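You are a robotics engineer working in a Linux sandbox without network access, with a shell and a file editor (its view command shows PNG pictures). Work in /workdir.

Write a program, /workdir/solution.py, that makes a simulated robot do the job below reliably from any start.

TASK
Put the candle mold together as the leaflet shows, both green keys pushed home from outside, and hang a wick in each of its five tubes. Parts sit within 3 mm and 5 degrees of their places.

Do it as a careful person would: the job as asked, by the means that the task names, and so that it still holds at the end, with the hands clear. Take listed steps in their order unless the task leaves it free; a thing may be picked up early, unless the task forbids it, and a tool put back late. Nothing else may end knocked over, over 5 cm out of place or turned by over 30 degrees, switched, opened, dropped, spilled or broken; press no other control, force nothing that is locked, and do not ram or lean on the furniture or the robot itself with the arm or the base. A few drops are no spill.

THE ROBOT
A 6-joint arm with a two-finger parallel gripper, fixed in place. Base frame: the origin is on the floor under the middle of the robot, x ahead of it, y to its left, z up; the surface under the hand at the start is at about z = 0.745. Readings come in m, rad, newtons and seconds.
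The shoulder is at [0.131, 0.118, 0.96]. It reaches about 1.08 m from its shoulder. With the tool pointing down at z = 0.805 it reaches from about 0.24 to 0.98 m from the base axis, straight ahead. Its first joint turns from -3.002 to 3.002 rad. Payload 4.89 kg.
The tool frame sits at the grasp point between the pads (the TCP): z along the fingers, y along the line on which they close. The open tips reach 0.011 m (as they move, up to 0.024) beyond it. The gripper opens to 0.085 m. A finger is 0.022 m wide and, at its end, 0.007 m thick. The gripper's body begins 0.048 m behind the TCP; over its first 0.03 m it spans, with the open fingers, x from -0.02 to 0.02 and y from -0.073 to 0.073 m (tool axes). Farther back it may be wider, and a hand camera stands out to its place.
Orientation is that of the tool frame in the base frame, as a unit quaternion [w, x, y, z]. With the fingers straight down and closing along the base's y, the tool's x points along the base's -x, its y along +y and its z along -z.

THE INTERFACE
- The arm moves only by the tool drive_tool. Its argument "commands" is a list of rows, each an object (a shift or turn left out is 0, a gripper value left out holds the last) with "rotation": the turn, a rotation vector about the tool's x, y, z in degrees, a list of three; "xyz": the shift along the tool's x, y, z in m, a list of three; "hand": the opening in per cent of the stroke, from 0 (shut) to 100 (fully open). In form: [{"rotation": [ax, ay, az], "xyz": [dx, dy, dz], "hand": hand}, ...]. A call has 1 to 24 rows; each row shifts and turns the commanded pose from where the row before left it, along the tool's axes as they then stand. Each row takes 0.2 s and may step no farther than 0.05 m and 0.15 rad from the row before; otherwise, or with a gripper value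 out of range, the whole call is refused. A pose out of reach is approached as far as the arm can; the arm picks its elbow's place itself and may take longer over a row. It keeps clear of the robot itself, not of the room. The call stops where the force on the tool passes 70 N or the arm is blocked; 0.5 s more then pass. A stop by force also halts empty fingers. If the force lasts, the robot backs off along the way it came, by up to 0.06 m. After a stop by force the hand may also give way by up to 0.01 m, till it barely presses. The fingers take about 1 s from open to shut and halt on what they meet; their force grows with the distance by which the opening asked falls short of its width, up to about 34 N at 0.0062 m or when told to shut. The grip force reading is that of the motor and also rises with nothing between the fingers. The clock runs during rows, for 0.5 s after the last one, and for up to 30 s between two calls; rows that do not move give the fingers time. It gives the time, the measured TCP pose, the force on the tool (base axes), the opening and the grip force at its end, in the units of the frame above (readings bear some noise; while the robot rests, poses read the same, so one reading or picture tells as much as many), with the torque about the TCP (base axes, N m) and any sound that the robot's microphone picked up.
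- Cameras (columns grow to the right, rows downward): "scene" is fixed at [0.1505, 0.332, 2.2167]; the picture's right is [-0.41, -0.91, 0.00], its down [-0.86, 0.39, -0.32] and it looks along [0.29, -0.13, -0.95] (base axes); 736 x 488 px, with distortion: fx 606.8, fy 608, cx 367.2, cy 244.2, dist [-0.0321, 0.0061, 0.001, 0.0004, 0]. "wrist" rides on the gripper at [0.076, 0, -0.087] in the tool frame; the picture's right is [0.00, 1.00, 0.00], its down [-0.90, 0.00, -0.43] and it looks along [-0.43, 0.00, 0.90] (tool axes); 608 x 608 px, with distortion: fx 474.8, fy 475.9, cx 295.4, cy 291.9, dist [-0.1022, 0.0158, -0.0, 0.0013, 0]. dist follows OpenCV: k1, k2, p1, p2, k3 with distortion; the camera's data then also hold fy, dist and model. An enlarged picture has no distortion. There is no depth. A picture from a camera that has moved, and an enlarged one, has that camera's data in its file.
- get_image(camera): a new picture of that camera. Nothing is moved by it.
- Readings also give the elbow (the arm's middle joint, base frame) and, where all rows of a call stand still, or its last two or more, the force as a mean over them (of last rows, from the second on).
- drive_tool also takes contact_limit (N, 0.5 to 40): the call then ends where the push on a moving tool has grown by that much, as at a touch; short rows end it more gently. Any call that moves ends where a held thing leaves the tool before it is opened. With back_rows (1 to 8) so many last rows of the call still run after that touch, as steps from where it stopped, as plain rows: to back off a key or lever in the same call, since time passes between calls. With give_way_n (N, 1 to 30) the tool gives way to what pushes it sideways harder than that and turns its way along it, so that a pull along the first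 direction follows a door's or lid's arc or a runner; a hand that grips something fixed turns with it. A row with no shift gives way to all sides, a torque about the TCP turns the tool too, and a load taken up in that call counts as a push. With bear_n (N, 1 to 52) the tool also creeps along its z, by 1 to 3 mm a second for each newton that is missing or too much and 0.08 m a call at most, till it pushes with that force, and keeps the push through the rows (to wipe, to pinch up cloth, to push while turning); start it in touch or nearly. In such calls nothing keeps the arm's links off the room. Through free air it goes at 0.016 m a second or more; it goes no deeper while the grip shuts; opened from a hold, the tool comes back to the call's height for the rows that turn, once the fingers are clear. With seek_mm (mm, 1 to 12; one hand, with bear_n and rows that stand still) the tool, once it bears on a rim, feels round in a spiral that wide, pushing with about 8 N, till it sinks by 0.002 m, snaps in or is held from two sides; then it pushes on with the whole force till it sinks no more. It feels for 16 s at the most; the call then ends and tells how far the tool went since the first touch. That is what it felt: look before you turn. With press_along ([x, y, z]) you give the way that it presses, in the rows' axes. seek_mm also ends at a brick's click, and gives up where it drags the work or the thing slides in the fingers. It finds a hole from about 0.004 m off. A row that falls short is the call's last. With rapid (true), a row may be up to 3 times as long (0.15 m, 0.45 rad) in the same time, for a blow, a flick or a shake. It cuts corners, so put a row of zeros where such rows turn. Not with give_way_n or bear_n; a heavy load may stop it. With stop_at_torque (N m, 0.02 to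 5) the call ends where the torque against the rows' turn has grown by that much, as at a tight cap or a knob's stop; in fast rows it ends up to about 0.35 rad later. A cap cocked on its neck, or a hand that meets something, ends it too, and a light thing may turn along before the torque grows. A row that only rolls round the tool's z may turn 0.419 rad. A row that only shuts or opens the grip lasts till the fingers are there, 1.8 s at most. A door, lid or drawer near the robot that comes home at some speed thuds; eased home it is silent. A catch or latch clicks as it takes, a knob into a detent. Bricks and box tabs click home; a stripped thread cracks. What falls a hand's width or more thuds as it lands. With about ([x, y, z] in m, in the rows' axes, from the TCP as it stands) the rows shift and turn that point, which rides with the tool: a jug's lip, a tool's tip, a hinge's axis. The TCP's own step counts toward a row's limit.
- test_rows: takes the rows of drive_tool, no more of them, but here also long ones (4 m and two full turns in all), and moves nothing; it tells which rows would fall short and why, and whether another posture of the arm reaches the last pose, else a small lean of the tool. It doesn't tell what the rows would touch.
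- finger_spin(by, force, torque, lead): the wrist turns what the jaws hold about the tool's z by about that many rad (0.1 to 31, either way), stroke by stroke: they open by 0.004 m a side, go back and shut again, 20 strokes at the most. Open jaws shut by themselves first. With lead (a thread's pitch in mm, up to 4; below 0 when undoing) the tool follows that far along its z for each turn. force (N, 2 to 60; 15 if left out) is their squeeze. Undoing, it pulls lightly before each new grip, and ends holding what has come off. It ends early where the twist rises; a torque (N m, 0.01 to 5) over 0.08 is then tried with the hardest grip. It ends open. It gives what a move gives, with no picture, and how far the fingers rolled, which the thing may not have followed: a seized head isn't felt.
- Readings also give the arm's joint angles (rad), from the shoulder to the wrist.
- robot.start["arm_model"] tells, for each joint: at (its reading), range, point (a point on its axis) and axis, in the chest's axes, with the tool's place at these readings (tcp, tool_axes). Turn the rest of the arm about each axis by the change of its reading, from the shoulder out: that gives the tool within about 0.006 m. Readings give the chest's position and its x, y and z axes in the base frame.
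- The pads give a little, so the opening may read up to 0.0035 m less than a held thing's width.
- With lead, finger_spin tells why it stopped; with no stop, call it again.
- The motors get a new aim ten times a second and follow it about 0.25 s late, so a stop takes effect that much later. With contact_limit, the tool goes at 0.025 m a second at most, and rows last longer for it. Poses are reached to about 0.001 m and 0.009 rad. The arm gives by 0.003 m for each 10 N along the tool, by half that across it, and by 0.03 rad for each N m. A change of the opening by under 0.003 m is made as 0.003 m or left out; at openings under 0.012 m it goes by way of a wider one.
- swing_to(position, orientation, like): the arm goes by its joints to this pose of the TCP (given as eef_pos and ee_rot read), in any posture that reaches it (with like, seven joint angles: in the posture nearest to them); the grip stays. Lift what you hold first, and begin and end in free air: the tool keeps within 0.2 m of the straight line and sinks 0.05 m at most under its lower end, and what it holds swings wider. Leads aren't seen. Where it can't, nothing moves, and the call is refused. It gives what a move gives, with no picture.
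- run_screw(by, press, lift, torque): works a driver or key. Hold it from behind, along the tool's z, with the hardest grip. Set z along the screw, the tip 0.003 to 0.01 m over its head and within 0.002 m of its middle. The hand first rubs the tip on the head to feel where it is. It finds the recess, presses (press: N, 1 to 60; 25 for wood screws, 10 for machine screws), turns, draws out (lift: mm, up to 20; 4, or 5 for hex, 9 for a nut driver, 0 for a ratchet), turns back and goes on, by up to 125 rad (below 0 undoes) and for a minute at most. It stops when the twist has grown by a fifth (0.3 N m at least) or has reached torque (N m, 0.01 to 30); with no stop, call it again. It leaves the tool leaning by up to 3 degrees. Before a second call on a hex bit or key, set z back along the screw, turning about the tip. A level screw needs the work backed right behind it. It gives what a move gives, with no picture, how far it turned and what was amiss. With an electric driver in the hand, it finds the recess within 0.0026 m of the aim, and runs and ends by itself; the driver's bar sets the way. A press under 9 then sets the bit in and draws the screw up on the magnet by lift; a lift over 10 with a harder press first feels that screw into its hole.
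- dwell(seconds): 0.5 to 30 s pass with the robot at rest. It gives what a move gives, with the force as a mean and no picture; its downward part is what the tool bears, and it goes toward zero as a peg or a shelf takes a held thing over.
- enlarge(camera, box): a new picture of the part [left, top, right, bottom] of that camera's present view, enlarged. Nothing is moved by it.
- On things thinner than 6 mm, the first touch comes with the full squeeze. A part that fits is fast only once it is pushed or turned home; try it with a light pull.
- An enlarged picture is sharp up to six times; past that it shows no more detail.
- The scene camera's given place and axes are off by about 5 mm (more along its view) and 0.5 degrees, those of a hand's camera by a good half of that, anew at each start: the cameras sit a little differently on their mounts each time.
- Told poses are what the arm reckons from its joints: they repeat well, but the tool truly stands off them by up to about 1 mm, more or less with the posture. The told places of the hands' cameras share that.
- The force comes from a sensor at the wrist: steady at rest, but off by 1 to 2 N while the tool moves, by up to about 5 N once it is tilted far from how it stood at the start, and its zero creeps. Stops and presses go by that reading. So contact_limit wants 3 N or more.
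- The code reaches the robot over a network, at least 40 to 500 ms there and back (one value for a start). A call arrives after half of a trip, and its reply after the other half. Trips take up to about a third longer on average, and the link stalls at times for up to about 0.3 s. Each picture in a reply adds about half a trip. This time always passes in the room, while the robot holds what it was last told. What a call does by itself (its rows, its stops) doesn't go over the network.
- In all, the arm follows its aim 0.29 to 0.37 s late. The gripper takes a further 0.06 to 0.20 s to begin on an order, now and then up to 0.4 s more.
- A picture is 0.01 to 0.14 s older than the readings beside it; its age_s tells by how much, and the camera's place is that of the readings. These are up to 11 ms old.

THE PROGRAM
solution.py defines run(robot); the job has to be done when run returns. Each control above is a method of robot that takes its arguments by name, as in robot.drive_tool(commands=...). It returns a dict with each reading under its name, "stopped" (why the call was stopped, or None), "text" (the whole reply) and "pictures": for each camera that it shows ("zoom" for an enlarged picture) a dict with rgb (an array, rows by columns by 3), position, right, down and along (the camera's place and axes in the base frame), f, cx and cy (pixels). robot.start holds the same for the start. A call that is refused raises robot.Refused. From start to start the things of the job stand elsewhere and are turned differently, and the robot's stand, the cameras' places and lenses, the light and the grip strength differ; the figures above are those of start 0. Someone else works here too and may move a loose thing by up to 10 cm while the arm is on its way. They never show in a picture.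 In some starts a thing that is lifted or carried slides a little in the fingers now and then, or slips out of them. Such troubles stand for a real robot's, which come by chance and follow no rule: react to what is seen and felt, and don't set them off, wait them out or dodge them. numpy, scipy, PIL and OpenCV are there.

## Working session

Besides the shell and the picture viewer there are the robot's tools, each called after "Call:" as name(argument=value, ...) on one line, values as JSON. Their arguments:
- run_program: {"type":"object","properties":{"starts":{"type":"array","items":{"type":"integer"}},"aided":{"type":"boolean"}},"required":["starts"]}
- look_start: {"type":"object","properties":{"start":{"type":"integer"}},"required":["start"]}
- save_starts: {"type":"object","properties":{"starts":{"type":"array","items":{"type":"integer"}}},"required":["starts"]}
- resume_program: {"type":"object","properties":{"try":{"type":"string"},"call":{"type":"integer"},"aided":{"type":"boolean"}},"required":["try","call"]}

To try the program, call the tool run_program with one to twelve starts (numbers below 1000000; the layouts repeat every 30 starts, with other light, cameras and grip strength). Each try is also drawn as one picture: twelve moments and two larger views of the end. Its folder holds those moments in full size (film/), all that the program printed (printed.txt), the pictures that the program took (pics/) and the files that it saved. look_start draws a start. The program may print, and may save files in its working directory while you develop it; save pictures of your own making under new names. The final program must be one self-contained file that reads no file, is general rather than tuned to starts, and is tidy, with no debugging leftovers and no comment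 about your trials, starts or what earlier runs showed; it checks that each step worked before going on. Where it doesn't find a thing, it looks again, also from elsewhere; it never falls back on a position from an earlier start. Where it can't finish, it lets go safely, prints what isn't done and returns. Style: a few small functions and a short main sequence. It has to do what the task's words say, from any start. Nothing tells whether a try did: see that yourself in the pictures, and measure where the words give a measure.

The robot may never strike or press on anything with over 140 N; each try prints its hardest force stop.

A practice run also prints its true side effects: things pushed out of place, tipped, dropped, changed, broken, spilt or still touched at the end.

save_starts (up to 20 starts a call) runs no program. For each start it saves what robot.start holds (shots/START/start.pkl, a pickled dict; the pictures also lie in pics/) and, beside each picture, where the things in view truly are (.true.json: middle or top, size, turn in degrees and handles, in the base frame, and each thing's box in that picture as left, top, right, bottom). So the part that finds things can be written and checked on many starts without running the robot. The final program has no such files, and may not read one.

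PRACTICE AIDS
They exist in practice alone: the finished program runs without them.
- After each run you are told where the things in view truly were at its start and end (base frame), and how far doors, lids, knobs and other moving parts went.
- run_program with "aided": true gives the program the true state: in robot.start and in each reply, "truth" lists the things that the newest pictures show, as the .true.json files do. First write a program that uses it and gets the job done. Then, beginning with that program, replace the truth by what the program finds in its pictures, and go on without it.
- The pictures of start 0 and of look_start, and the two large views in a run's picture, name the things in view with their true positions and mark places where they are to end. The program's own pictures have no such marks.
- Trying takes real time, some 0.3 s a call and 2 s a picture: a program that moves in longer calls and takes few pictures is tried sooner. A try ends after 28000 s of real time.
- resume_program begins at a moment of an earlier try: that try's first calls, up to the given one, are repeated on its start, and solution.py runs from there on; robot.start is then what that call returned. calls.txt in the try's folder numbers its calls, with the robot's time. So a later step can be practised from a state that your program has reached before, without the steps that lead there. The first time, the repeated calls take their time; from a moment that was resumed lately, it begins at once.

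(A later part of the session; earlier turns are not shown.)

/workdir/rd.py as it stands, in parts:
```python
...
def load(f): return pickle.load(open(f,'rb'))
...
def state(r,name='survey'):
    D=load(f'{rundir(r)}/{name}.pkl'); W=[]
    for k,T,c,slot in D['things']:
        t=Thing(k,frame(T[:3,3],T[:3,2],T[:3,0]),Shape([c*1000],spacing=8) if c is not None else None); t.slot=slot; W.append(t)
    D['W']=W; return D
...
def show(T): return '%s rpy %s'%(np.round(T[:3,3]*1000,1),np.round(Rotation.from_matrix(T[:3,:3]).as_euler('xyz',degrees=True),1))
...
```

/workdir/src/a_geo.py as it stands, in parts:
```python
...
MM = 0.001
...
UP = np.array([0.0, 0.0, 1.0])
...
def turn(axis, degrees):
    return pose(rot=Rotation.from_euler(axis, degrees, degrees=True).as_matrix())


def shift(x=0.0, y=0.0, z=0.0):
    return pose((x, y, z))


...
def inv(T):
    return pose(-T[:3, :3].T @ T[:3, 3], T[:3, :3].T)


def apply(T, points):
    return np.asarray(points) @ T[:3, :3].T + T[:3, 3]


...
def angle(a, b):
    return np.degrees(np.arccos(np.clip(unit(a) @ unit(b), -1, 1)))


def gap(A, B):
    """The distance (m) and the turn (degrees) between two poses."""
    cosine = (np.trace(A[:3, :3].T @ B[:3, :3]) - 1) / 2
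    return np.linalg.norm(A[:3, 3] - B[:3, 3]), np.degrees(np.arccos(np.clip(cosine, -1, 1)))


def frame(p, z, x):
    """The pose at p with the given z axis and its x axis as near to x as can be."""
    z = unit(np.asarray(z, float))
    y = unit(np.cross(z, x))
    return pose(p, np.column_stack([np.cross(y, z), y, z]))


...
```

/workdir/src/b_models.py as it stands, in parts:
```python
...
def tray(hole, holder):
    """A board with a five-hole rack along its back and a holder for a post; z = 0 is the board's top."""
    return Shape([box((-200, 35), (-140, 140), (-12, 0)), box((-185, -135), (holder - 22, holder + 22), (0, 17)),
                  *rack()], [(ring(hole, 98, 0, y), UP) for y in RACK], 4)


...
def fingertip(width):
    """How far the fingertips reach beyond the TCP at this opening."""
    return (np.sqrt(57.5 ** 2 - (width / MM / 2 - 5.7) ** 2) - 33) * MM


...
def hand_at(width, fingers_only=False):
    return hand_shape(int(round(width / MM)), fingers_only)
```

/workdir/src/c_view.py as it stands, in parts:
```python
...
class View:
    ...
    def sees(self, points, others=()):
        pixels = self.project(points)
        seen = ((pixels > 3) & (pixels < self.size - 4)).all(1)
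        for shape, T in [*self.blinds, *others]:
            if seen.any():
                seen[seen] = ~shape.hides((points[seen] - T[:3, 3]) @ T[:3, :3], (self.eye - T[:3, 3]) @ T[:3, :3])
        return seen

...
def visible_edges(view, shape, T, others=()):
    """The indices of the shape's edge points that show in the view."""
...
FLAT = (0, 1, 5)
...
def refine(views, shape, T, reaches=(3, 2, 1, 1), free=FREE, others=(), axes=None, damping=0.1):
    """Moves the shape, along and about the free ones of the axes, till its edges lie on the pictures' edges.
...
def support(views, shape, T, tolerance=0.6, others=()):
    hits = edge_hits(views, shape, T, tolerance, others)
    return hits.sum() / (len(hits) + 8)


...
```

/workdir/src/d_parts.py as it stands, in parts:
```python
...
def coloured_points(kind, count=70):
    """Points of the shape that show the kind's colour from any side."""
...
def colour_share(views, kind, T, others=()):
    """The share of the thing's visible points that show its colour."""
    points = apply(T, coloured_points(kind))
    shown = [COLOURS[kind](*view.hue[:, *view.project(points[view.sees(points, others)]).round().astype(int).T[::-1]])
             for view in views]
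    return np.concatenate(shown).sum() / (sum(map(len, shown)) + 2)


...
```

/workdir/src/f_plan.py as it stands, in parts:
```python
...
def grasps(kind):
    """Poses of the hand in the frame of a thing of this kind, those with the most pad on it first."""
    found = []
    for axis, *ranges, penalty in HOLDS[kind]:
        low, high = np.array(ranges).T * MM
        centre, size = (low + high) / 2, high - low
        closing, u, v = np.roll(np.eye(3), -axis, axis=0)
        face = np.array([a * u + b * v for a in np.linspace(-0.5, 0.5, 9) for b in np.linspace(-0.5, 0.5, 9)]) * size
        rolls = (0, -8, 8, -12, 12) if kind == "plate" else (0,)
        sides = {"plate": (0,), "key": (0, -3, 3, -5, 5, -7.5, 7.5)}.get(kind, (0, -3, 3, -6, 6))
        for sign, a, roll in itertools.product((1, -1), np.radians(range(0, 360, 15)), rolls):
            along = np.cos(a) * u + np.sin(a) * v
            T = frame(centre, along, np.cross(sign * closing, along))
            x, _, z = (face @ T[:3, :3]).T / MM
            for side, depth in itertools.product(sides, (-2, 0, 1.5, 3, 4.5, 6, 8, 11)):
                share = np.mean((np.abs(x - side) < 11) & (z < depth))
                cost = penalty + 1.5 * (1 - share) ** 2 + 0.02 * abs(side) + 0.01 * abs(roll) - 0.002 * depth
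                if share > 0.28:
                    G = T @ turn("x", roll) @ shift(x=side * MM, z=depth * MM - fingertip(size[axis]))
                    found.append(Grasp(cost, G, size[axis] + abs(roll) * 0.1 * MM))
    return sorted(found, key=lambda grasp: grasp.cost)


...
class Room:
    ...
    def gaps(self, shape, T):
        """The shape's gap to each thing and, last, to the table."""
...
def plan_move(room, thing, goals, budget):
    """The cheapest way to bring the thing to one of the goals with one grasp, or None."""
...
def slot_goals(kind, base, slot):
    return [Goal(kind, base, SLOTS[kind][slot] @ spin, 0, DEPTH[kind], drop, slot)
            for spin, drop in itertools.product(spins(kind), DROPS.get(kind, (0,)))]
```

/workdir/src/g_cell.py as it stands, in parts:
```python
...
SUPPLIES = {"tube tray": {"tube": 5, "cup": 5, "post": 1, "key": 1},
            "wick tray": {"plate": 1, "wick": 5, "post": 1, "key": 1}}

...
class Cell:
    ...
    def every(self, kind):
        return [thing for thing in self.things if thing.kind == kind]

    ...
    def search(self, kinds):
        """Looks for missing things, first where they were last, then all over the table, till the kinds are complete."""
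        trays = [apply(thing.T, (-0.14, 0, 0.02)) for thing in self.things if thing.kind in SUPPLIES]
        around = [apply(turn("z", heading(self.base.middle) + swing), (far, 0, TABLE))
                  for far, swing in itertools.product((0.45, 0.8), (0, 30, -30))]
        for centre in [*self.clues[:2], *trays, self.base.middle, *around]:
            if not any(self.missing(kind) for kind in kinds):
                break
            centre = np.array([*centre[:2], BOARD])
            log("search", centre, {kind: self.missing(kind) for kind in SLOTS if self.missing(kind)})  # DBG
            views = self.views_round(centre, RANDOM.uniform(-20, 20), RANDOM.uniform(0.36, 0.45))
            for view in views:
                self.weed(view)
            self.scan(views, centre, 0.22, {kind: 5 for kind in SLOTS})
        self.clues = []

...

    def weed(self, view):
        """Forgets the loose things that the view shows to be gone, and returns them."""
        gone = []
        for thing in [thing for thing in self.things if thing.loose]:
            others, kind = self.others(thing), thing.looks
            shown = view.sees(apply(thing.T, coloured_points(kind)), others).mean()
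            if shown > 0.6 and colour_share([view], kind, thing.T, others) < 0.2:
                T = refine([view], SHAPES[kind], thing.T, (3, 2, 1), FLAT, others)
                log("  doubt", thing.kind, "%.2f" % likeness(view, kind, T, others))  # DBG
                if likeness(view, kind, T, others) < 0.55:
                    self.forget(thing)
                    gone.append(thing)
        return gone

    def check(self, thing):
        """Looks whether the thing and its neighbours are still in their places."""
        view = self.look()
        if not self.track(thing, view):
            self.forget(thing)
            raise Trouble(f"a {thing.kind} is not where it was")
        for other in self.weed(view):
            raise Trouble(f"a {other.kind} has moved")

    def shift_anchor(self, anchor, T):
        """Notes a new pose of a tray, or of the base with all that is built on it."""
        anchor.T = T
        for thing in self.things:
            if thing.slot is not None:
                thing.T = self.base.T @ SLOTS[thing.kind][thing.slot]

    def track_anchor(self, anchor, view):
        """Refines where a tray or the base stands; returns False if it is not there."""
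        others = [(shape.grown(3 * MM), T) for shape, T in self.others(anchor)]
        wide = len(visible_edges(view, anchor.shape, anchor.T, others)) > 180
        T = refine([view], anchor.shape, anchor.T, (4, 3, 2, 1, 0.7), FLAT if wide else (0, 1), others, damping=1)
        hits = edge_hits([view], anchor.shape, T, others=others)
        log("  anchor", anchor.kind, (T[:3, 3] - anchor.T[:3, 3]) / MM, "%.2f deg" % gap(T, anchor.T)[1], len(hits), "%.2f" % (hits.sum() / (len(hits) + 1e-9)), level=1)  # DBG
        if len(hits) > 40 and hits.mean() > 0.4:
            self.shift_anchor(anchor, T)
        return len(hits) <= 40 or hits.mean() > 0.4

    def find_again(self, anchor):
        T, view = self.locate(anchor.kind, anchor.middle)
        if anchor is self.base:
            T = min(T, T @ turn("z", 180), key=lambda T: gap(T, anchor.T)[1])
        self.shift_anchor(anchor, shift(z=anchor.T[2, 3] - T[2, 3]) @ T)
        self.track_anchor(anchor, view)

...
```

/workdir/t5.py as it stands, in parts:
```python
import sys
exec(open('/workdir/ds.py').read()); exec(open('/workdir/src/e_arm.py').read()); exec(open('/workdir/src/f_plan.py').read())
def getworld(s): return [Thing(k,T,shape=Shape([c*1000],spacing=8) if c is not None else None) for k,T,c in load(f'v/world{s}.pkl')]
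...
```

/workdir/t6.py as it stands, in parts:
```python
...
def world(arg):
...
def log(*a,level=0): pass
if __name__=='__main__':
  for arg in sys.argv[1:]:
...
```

Call:
run_program(starts=[6,7,9,10])

```text
start 6: the program ran to its end; ended at 731 s after 327 calls; force stops 0; side effects: none; picture: runs/015_start6/film.png
truly, at the start (base frame, m): soapstone mold base middle [0.645, 0.082, 0.754], turned 157.0 degrees; rubber tip cup middle [0.627, 0.476, 0.765], turned -85.0 degrees; tin candle tube middle [0.675, 0.502, 0.81], turned 95.0 degrees; waxed wick middle [0.709, -0.093, 0.82], turned 6.0 degrees; rubber tip cup middle [0.529, 0.448, 0.765], turned 166.0 degrees; tin candle tube middle [0.722, 0.461, 0.814], turned -94.0 degrees; waxed wick middle [0.714, -0.143, 0.82], turned 6.0 degrees; rubber tip cup middle [0.464, 0.384, 0.753], turned -36.0 degrees; tin candle tube middle [0.675, 0.408, 0.81], turned -136.0 degrees; waxed wick middle [0.719, -0.192, 0.82], turned 6.0 degrees; rubber tip cup middle [0.583, 0.453, 0.765], turned 5.0 degrees; tin candle tube middle [0.55, 0.322, 0.81], turned -115.0 degrees; waxed wick middle [0.724, -0.242, 0.82], turned 6.0 degrees; rubber tip cup middle [0.661, 0.288, 0.765], turned -112.0 degrees; tin candle tube middle [0.711, 0.311, 0.814], turned -94.0 degrees; waxed wick middle [0.729, -0.292, 0.82], turned 6.0 degrees
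truly, at the end (base frame, m): soapstone mold base middle [0.645, 0.082, 0.754], turned 157.0 degrees; rubber tip cup middle [0.711, 0.055, 0.763], turned -108.0 degrees; tin candle tube middle [0.675, 0.502, 0.81], turned 95.0 degrees; waxed wick middle [0.709, -0.093, 0.82], turned 6.0 degrees; rubber tip cup middle [0.646, 0.082, 0.763], turned 156.0 degrees; tin candle tube middle [0.722, 0.461, 0.814], turned -94.0 degrees; waxed wick middle [0.714, -0.143, 0.82], turned 6.0 degrees; rubber tip cup middle [0.678, 0.068, 0.763], turned -65.0 degrees; tin candle tube middle [0.675, 0.408, 0.81], turned -136.0 degrees; waxed wick middle [0.719, -0.192, 0.82], turned 6.0 degrees; rubber tip cup middle [0.612, 0.096, 0.763], turned -62.0 degrees; tin candle tube middle [0.55, 0.322, 0.81], turned -115.0 degrees; waxed wick middle [0.724, -0.242, 0.82], turned 6.0 degrees; rubber tip cup middle [0.579, 0.111, 0.763], turned -122.0 degrees; tin candle tube middle [0.711, 0.311, 0.814], turned -94.0 degrees; waxed wick middle [0.729, -0.292, 0.82], turned 6.0 degrees
Setback: the post does not go in.
Setback: the post does not go in.
Setback: the post does not go in.
Setback: the post does not go in.
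Giving up: the post does not go in.
Not in place: 2 x post, 1 x plate, 2 x key, 5 x tube, 5 x wick

start 7: the program ran to its end; ended at 588 s after 243 calls; force stops 0; side effects: none; picture: runs/015_start7/film.png
truly, at the start (base frame, m): soapstone mold base middle [0.647, 0.075, 0.754], turned -24.0 degrees; rubber tip cup middle [0.64, 0.52, 0.765], turned -90.0 degrees; tin candle tube middle [0.536, 0.324, 0.81], turned -22.0 degrees; waxed wick middle [0.721, -0.113, 0.82], turned -2.0 degrees; rubber tip cup middle [0.579, 0.465, 0.765], turned 10.0 degrees; tin candle tube middle [0.596, 0.521, 0.81], turned 58.0 degrees; waxed wick middle [0.719, -0.163, 0.82], turned -2.0 degrees; rubber tip cup middle [0.523, 0.416, 0.765], turned 85.0 degrees; tin candle tube middle [0.684, 0.418, 0.81], turned -150.0 degrees; waxed wick middle [0.717, -0.213, 0.82], turned -2.0 degrees; rubber tip cup middle [0.602, 0.369, 0.765], turned -67.0 degrees; tin candle tube middle [0.72, 0.37, 0.814], turned -90.0 degrees; waxed wick middle [0.715, -0.263, 0.82], turned -2.0 degrees; rubber tip cup middle [0.606, 0.326, 0.765], turned -176.0 degrees; tin candle tube middle [0.72, 0.32, 0.814], turned -90.0 degrees; waxed wick middle [0.713, -0.313, 0.82], turned -2.0 degrees
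truly, at the end (base frame, m): soapstone mold base middle [0.647, 0.075, 0.754], turned -24.0 degrees; rubber tip cup middle [0.681, 0.061, 0.763], turned -97.0 degrees; tin candle tube middle [0.536, 0.324, 0.81], turned -22.0 degrees; waxed wick middle [0.721, -0.113, 0.82], turned -2.0 degrees; rubber tip cup middle [0.581, 0.104, 0.763], turned 103.0 degrees; tin candle tube middle [0.596, 0.521, 0.81], turned 58.0 degrees; waxed wick middle [0.719, -0.163, 0.82], turned -2.0 degrees; rubber tip cup middle [0.648, 0.075, 0.763], turned 48.0 degrees; tin candle tube middle [0.724, 0.469, 0.814], turned -118.0 degrees; waxed wick middle [0.717, -0.213, 0.82], turned -2.0 degrees; rubber tip cup middle [0.615, 0.089, 0.763], turned -138.0 degrees; tin candle tube middle [0.72, 0.37, 0.814], turned -90.0 degrees; waxed wick middle [0.715, -0.263, 0.82], turned -2.0 degrees; rubber tip cup middle [0.713, 0.046, 0.763], turned -5.0 degrees; tin candle tube middle [0.72, 0.32, 0.814], turned -90.0 degrees; waxed wick middle [0.713, -0.313, 0.82], turned -2.0 degrees
Setback: a cup is not where it was.
Setback: the fingers did not close on the plate.
Setback: no plate can be taken.
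Setback: no plate can be taken.
Giving up: no plate can be taken.
Not in place: 1 x plate, 2 x key, 5 x tube, 5 x wick

start 9: the program ran to its end; ended at 1420 s after 598 calls; force stops 0; side effects: none; picture: runs/015_start9/film.png
truly, at the start (base frame, m): soapstone mold base middle [0.535, 0.518, 0.754], turned 57.0 degrees; rubber tip cup middle [0.153, 0.704, 0.753], turned -171.0 degrees; tin candle tube middle [0.414, 0.694, 0.81], turned -17.0 degrees; waxed wick middle [0.679, 0.46, 0.82], turned 51.0 degrees; rubber tip cup middle [0.303, 0.771, 0.765], turned 160.0 degrees; tin candle tube middle [0.346, 0.735, 0.81], turned 55.0 degrees; waxed wick middle [0.718, 0.429, 0.82], turned 51.0 degrees; rubber tip cup middle [0.216, 0.687, 0.765], turned -135.0 degrees; tin candle tube middle [0.354, 0.806, 0.814], turned -45.0 degrees; waxed wick middle [0.757, 0.398, 0.82], turned 51.0 degrees; rubber tip cup middle [0.213, 0.775, 0.765], turned 105.0 degrees; tin candle tube middle [0.389, 0.771, 0.814], turned -45.0 degrees; waxed wick middle [0.796, 0.367, 0.82], turned 51.0 degrees; rubber tip cup middle [0.324, 0.614, 0.765], turned -17.0 degrees; tin candle tube middle [0.366, 0.658, 0.81], turned 134.0 degrees; waxed wick middle [0.835, 0.335, 0.82], turned 51.0 degrees
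truly, at the end (base frame, m): soapstone mold base middle [0.535, 0.518, 0.754], turned 57.0 degrees; tin candle tube middle [0.555, 0.549, 0.812], turned -24.0 degrees; waxed wick middle [0.554, 0.55, 0.83], turned -33.0 degrees; tin candle tube middle [0.535, 0.517, 0.812], turned 34.0 degrees; waxed wick middle [0.495, 0.459, 0.83], turned -33.0 degrees; tin candle tube middle [0.515, 0.487, 0.812], turned -71.0 degrees; waxed wick middle [0.574, 0.579, 0.83], turned -33.0 degrees; tin candle tube middle [0.496, 0.458, 0.812], turned -115.0 degrees; waxed wick middle [0.534, 0.518, 0.83], turned -33.0 degrees; tin candle tube middle [0.574, 0.579, 0.812], turned 155.0 degrees; waxed wick middle [0.515, 0.489, 0.83], turned -33.0 degrees; walnut post middle [0.595, 0.609, 0.814], turned 57.0 degrees; green wooden key middle [0.475, 0.425, 0.863], turned -123.0 degrees; walnut post middle [0.477, 0.428, 0.814], turned 57.0 degrees; green wooden key middle [0.596, 0.612, 0.863], turned 56.0 degrees; oak top plank middle [0.535, 0.518, 0.848], turned 57.0 degrees
Setback: a cup is not where it was.
Setback: the post does not go in.
Setback: the post does not go in.
The mold is together and all five wicks hang in it.

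start 10: the program ran to its end; ended at 579 s after 228 calls; force stops 0; side effects: none; picture: runs/015_start10/film.png
truly, at the start (base frame, m): soapstone mold base middle [0.684, 0.137, 0.754], turned 138.0 degrees; rubber tip cup middle [0.656, 0.543, 0.765], turned -18.0 degrees; tin candle tube middle [0.77, 0.42, 0.814], turned -96.0 degrees; waxed wick middle [0.769, -0.055, 0.82], turned 5.0 degrees; rubber tip cup middle [0.583, 0.472, 0.765], turned 87.0 degrees; tin candle tube middle [0.704, 0.368, 0.81], turned 123.0 degrees; waxed wick middle [0.773, -0.105, 0.82], turned 5.0 degrees; rubber tip cup middle [0.512, 0.541, 0.753], turned 27.0 degrees; tin candle tube middle [0.72, 0.549, 0.81], turned -75.0 degrees; waxed wick middle [0.778, -0.155, 0.82], turned 5.0 degrees; rubber tip cup middle [0.627, 0.46, 0.765], turned -62.0 degrees; tin candle tube middle [0.625, 0.372, 0.81], turned -149.0 degrees; waxed wick middle [0.782, -0.205, 0.82], turned 5.0 degrees; rubber tip cup middle [0.719, 0.427, 0.765], turned 146.0 degrees; tin candle tube middle [0.77, 0.37, 0.814], turned -90.0 degrees; waxed wick middle [0.786, -0.254, 0.82], turned 5.0 degrees
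truly, at the end (base frame, m): soapstone mold base middle [0.684, 0.137, 0.754], turned 138.0 degrees; rubber tip cup middle [0.684, 0.137, 0.763], turned 133.0 degrees; tin candle tube middle [0.77, 0.42, 0.814], turned -96.0 degrees; waxed wick middle [0.769, -0.055, 0.82], turned 5.0 degrees; rubber tip cup middle [0.657, 0.161, 0.763], turned 24.0 degrees; tin candle tube middle [0.704, 0.368, 0.81], turned 123.0 degrees; waxed wick middle [0.773, -0.105, 0.82], turned 5.0 degrees; rubber tip cup middle [0.738, 0.088, 0.763], turned -33.0 degrees; tin candle tube middle [0.72, 0.549, 0.81], turned -75.0 degrees; waxed wick middle [0.778, -0.155, 0.82], turned 5.0 degrees; rubber tip cup middle [0.711, 0.112, 0.763], turned -103.0 degrees; tin candle tube middle [0.625, 0.372, 0.81], turned -149.0 degrees; waxed wick middle [0.782, -0.205, 0.82], turned 5.0 degrees; rubber tip cup middle [0.631, 0.185, 0.763], turned 156.0 degrees; tin candle tube middle [0.77, 0.37, 0.814], turned -90.0 degrees; waxed wick middle [0.786, -0.254, 0.82], turned 5.0 degrees
Setback: a tube has moved.
Setback: a tube has moved.
Setback: a tube has moved.
Setback: a tube has moved.
Giving up: a tube has moved.
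Not in place: 1 x post, 1 x plate, 2 x key, 5 x tube, 5 x wick
```

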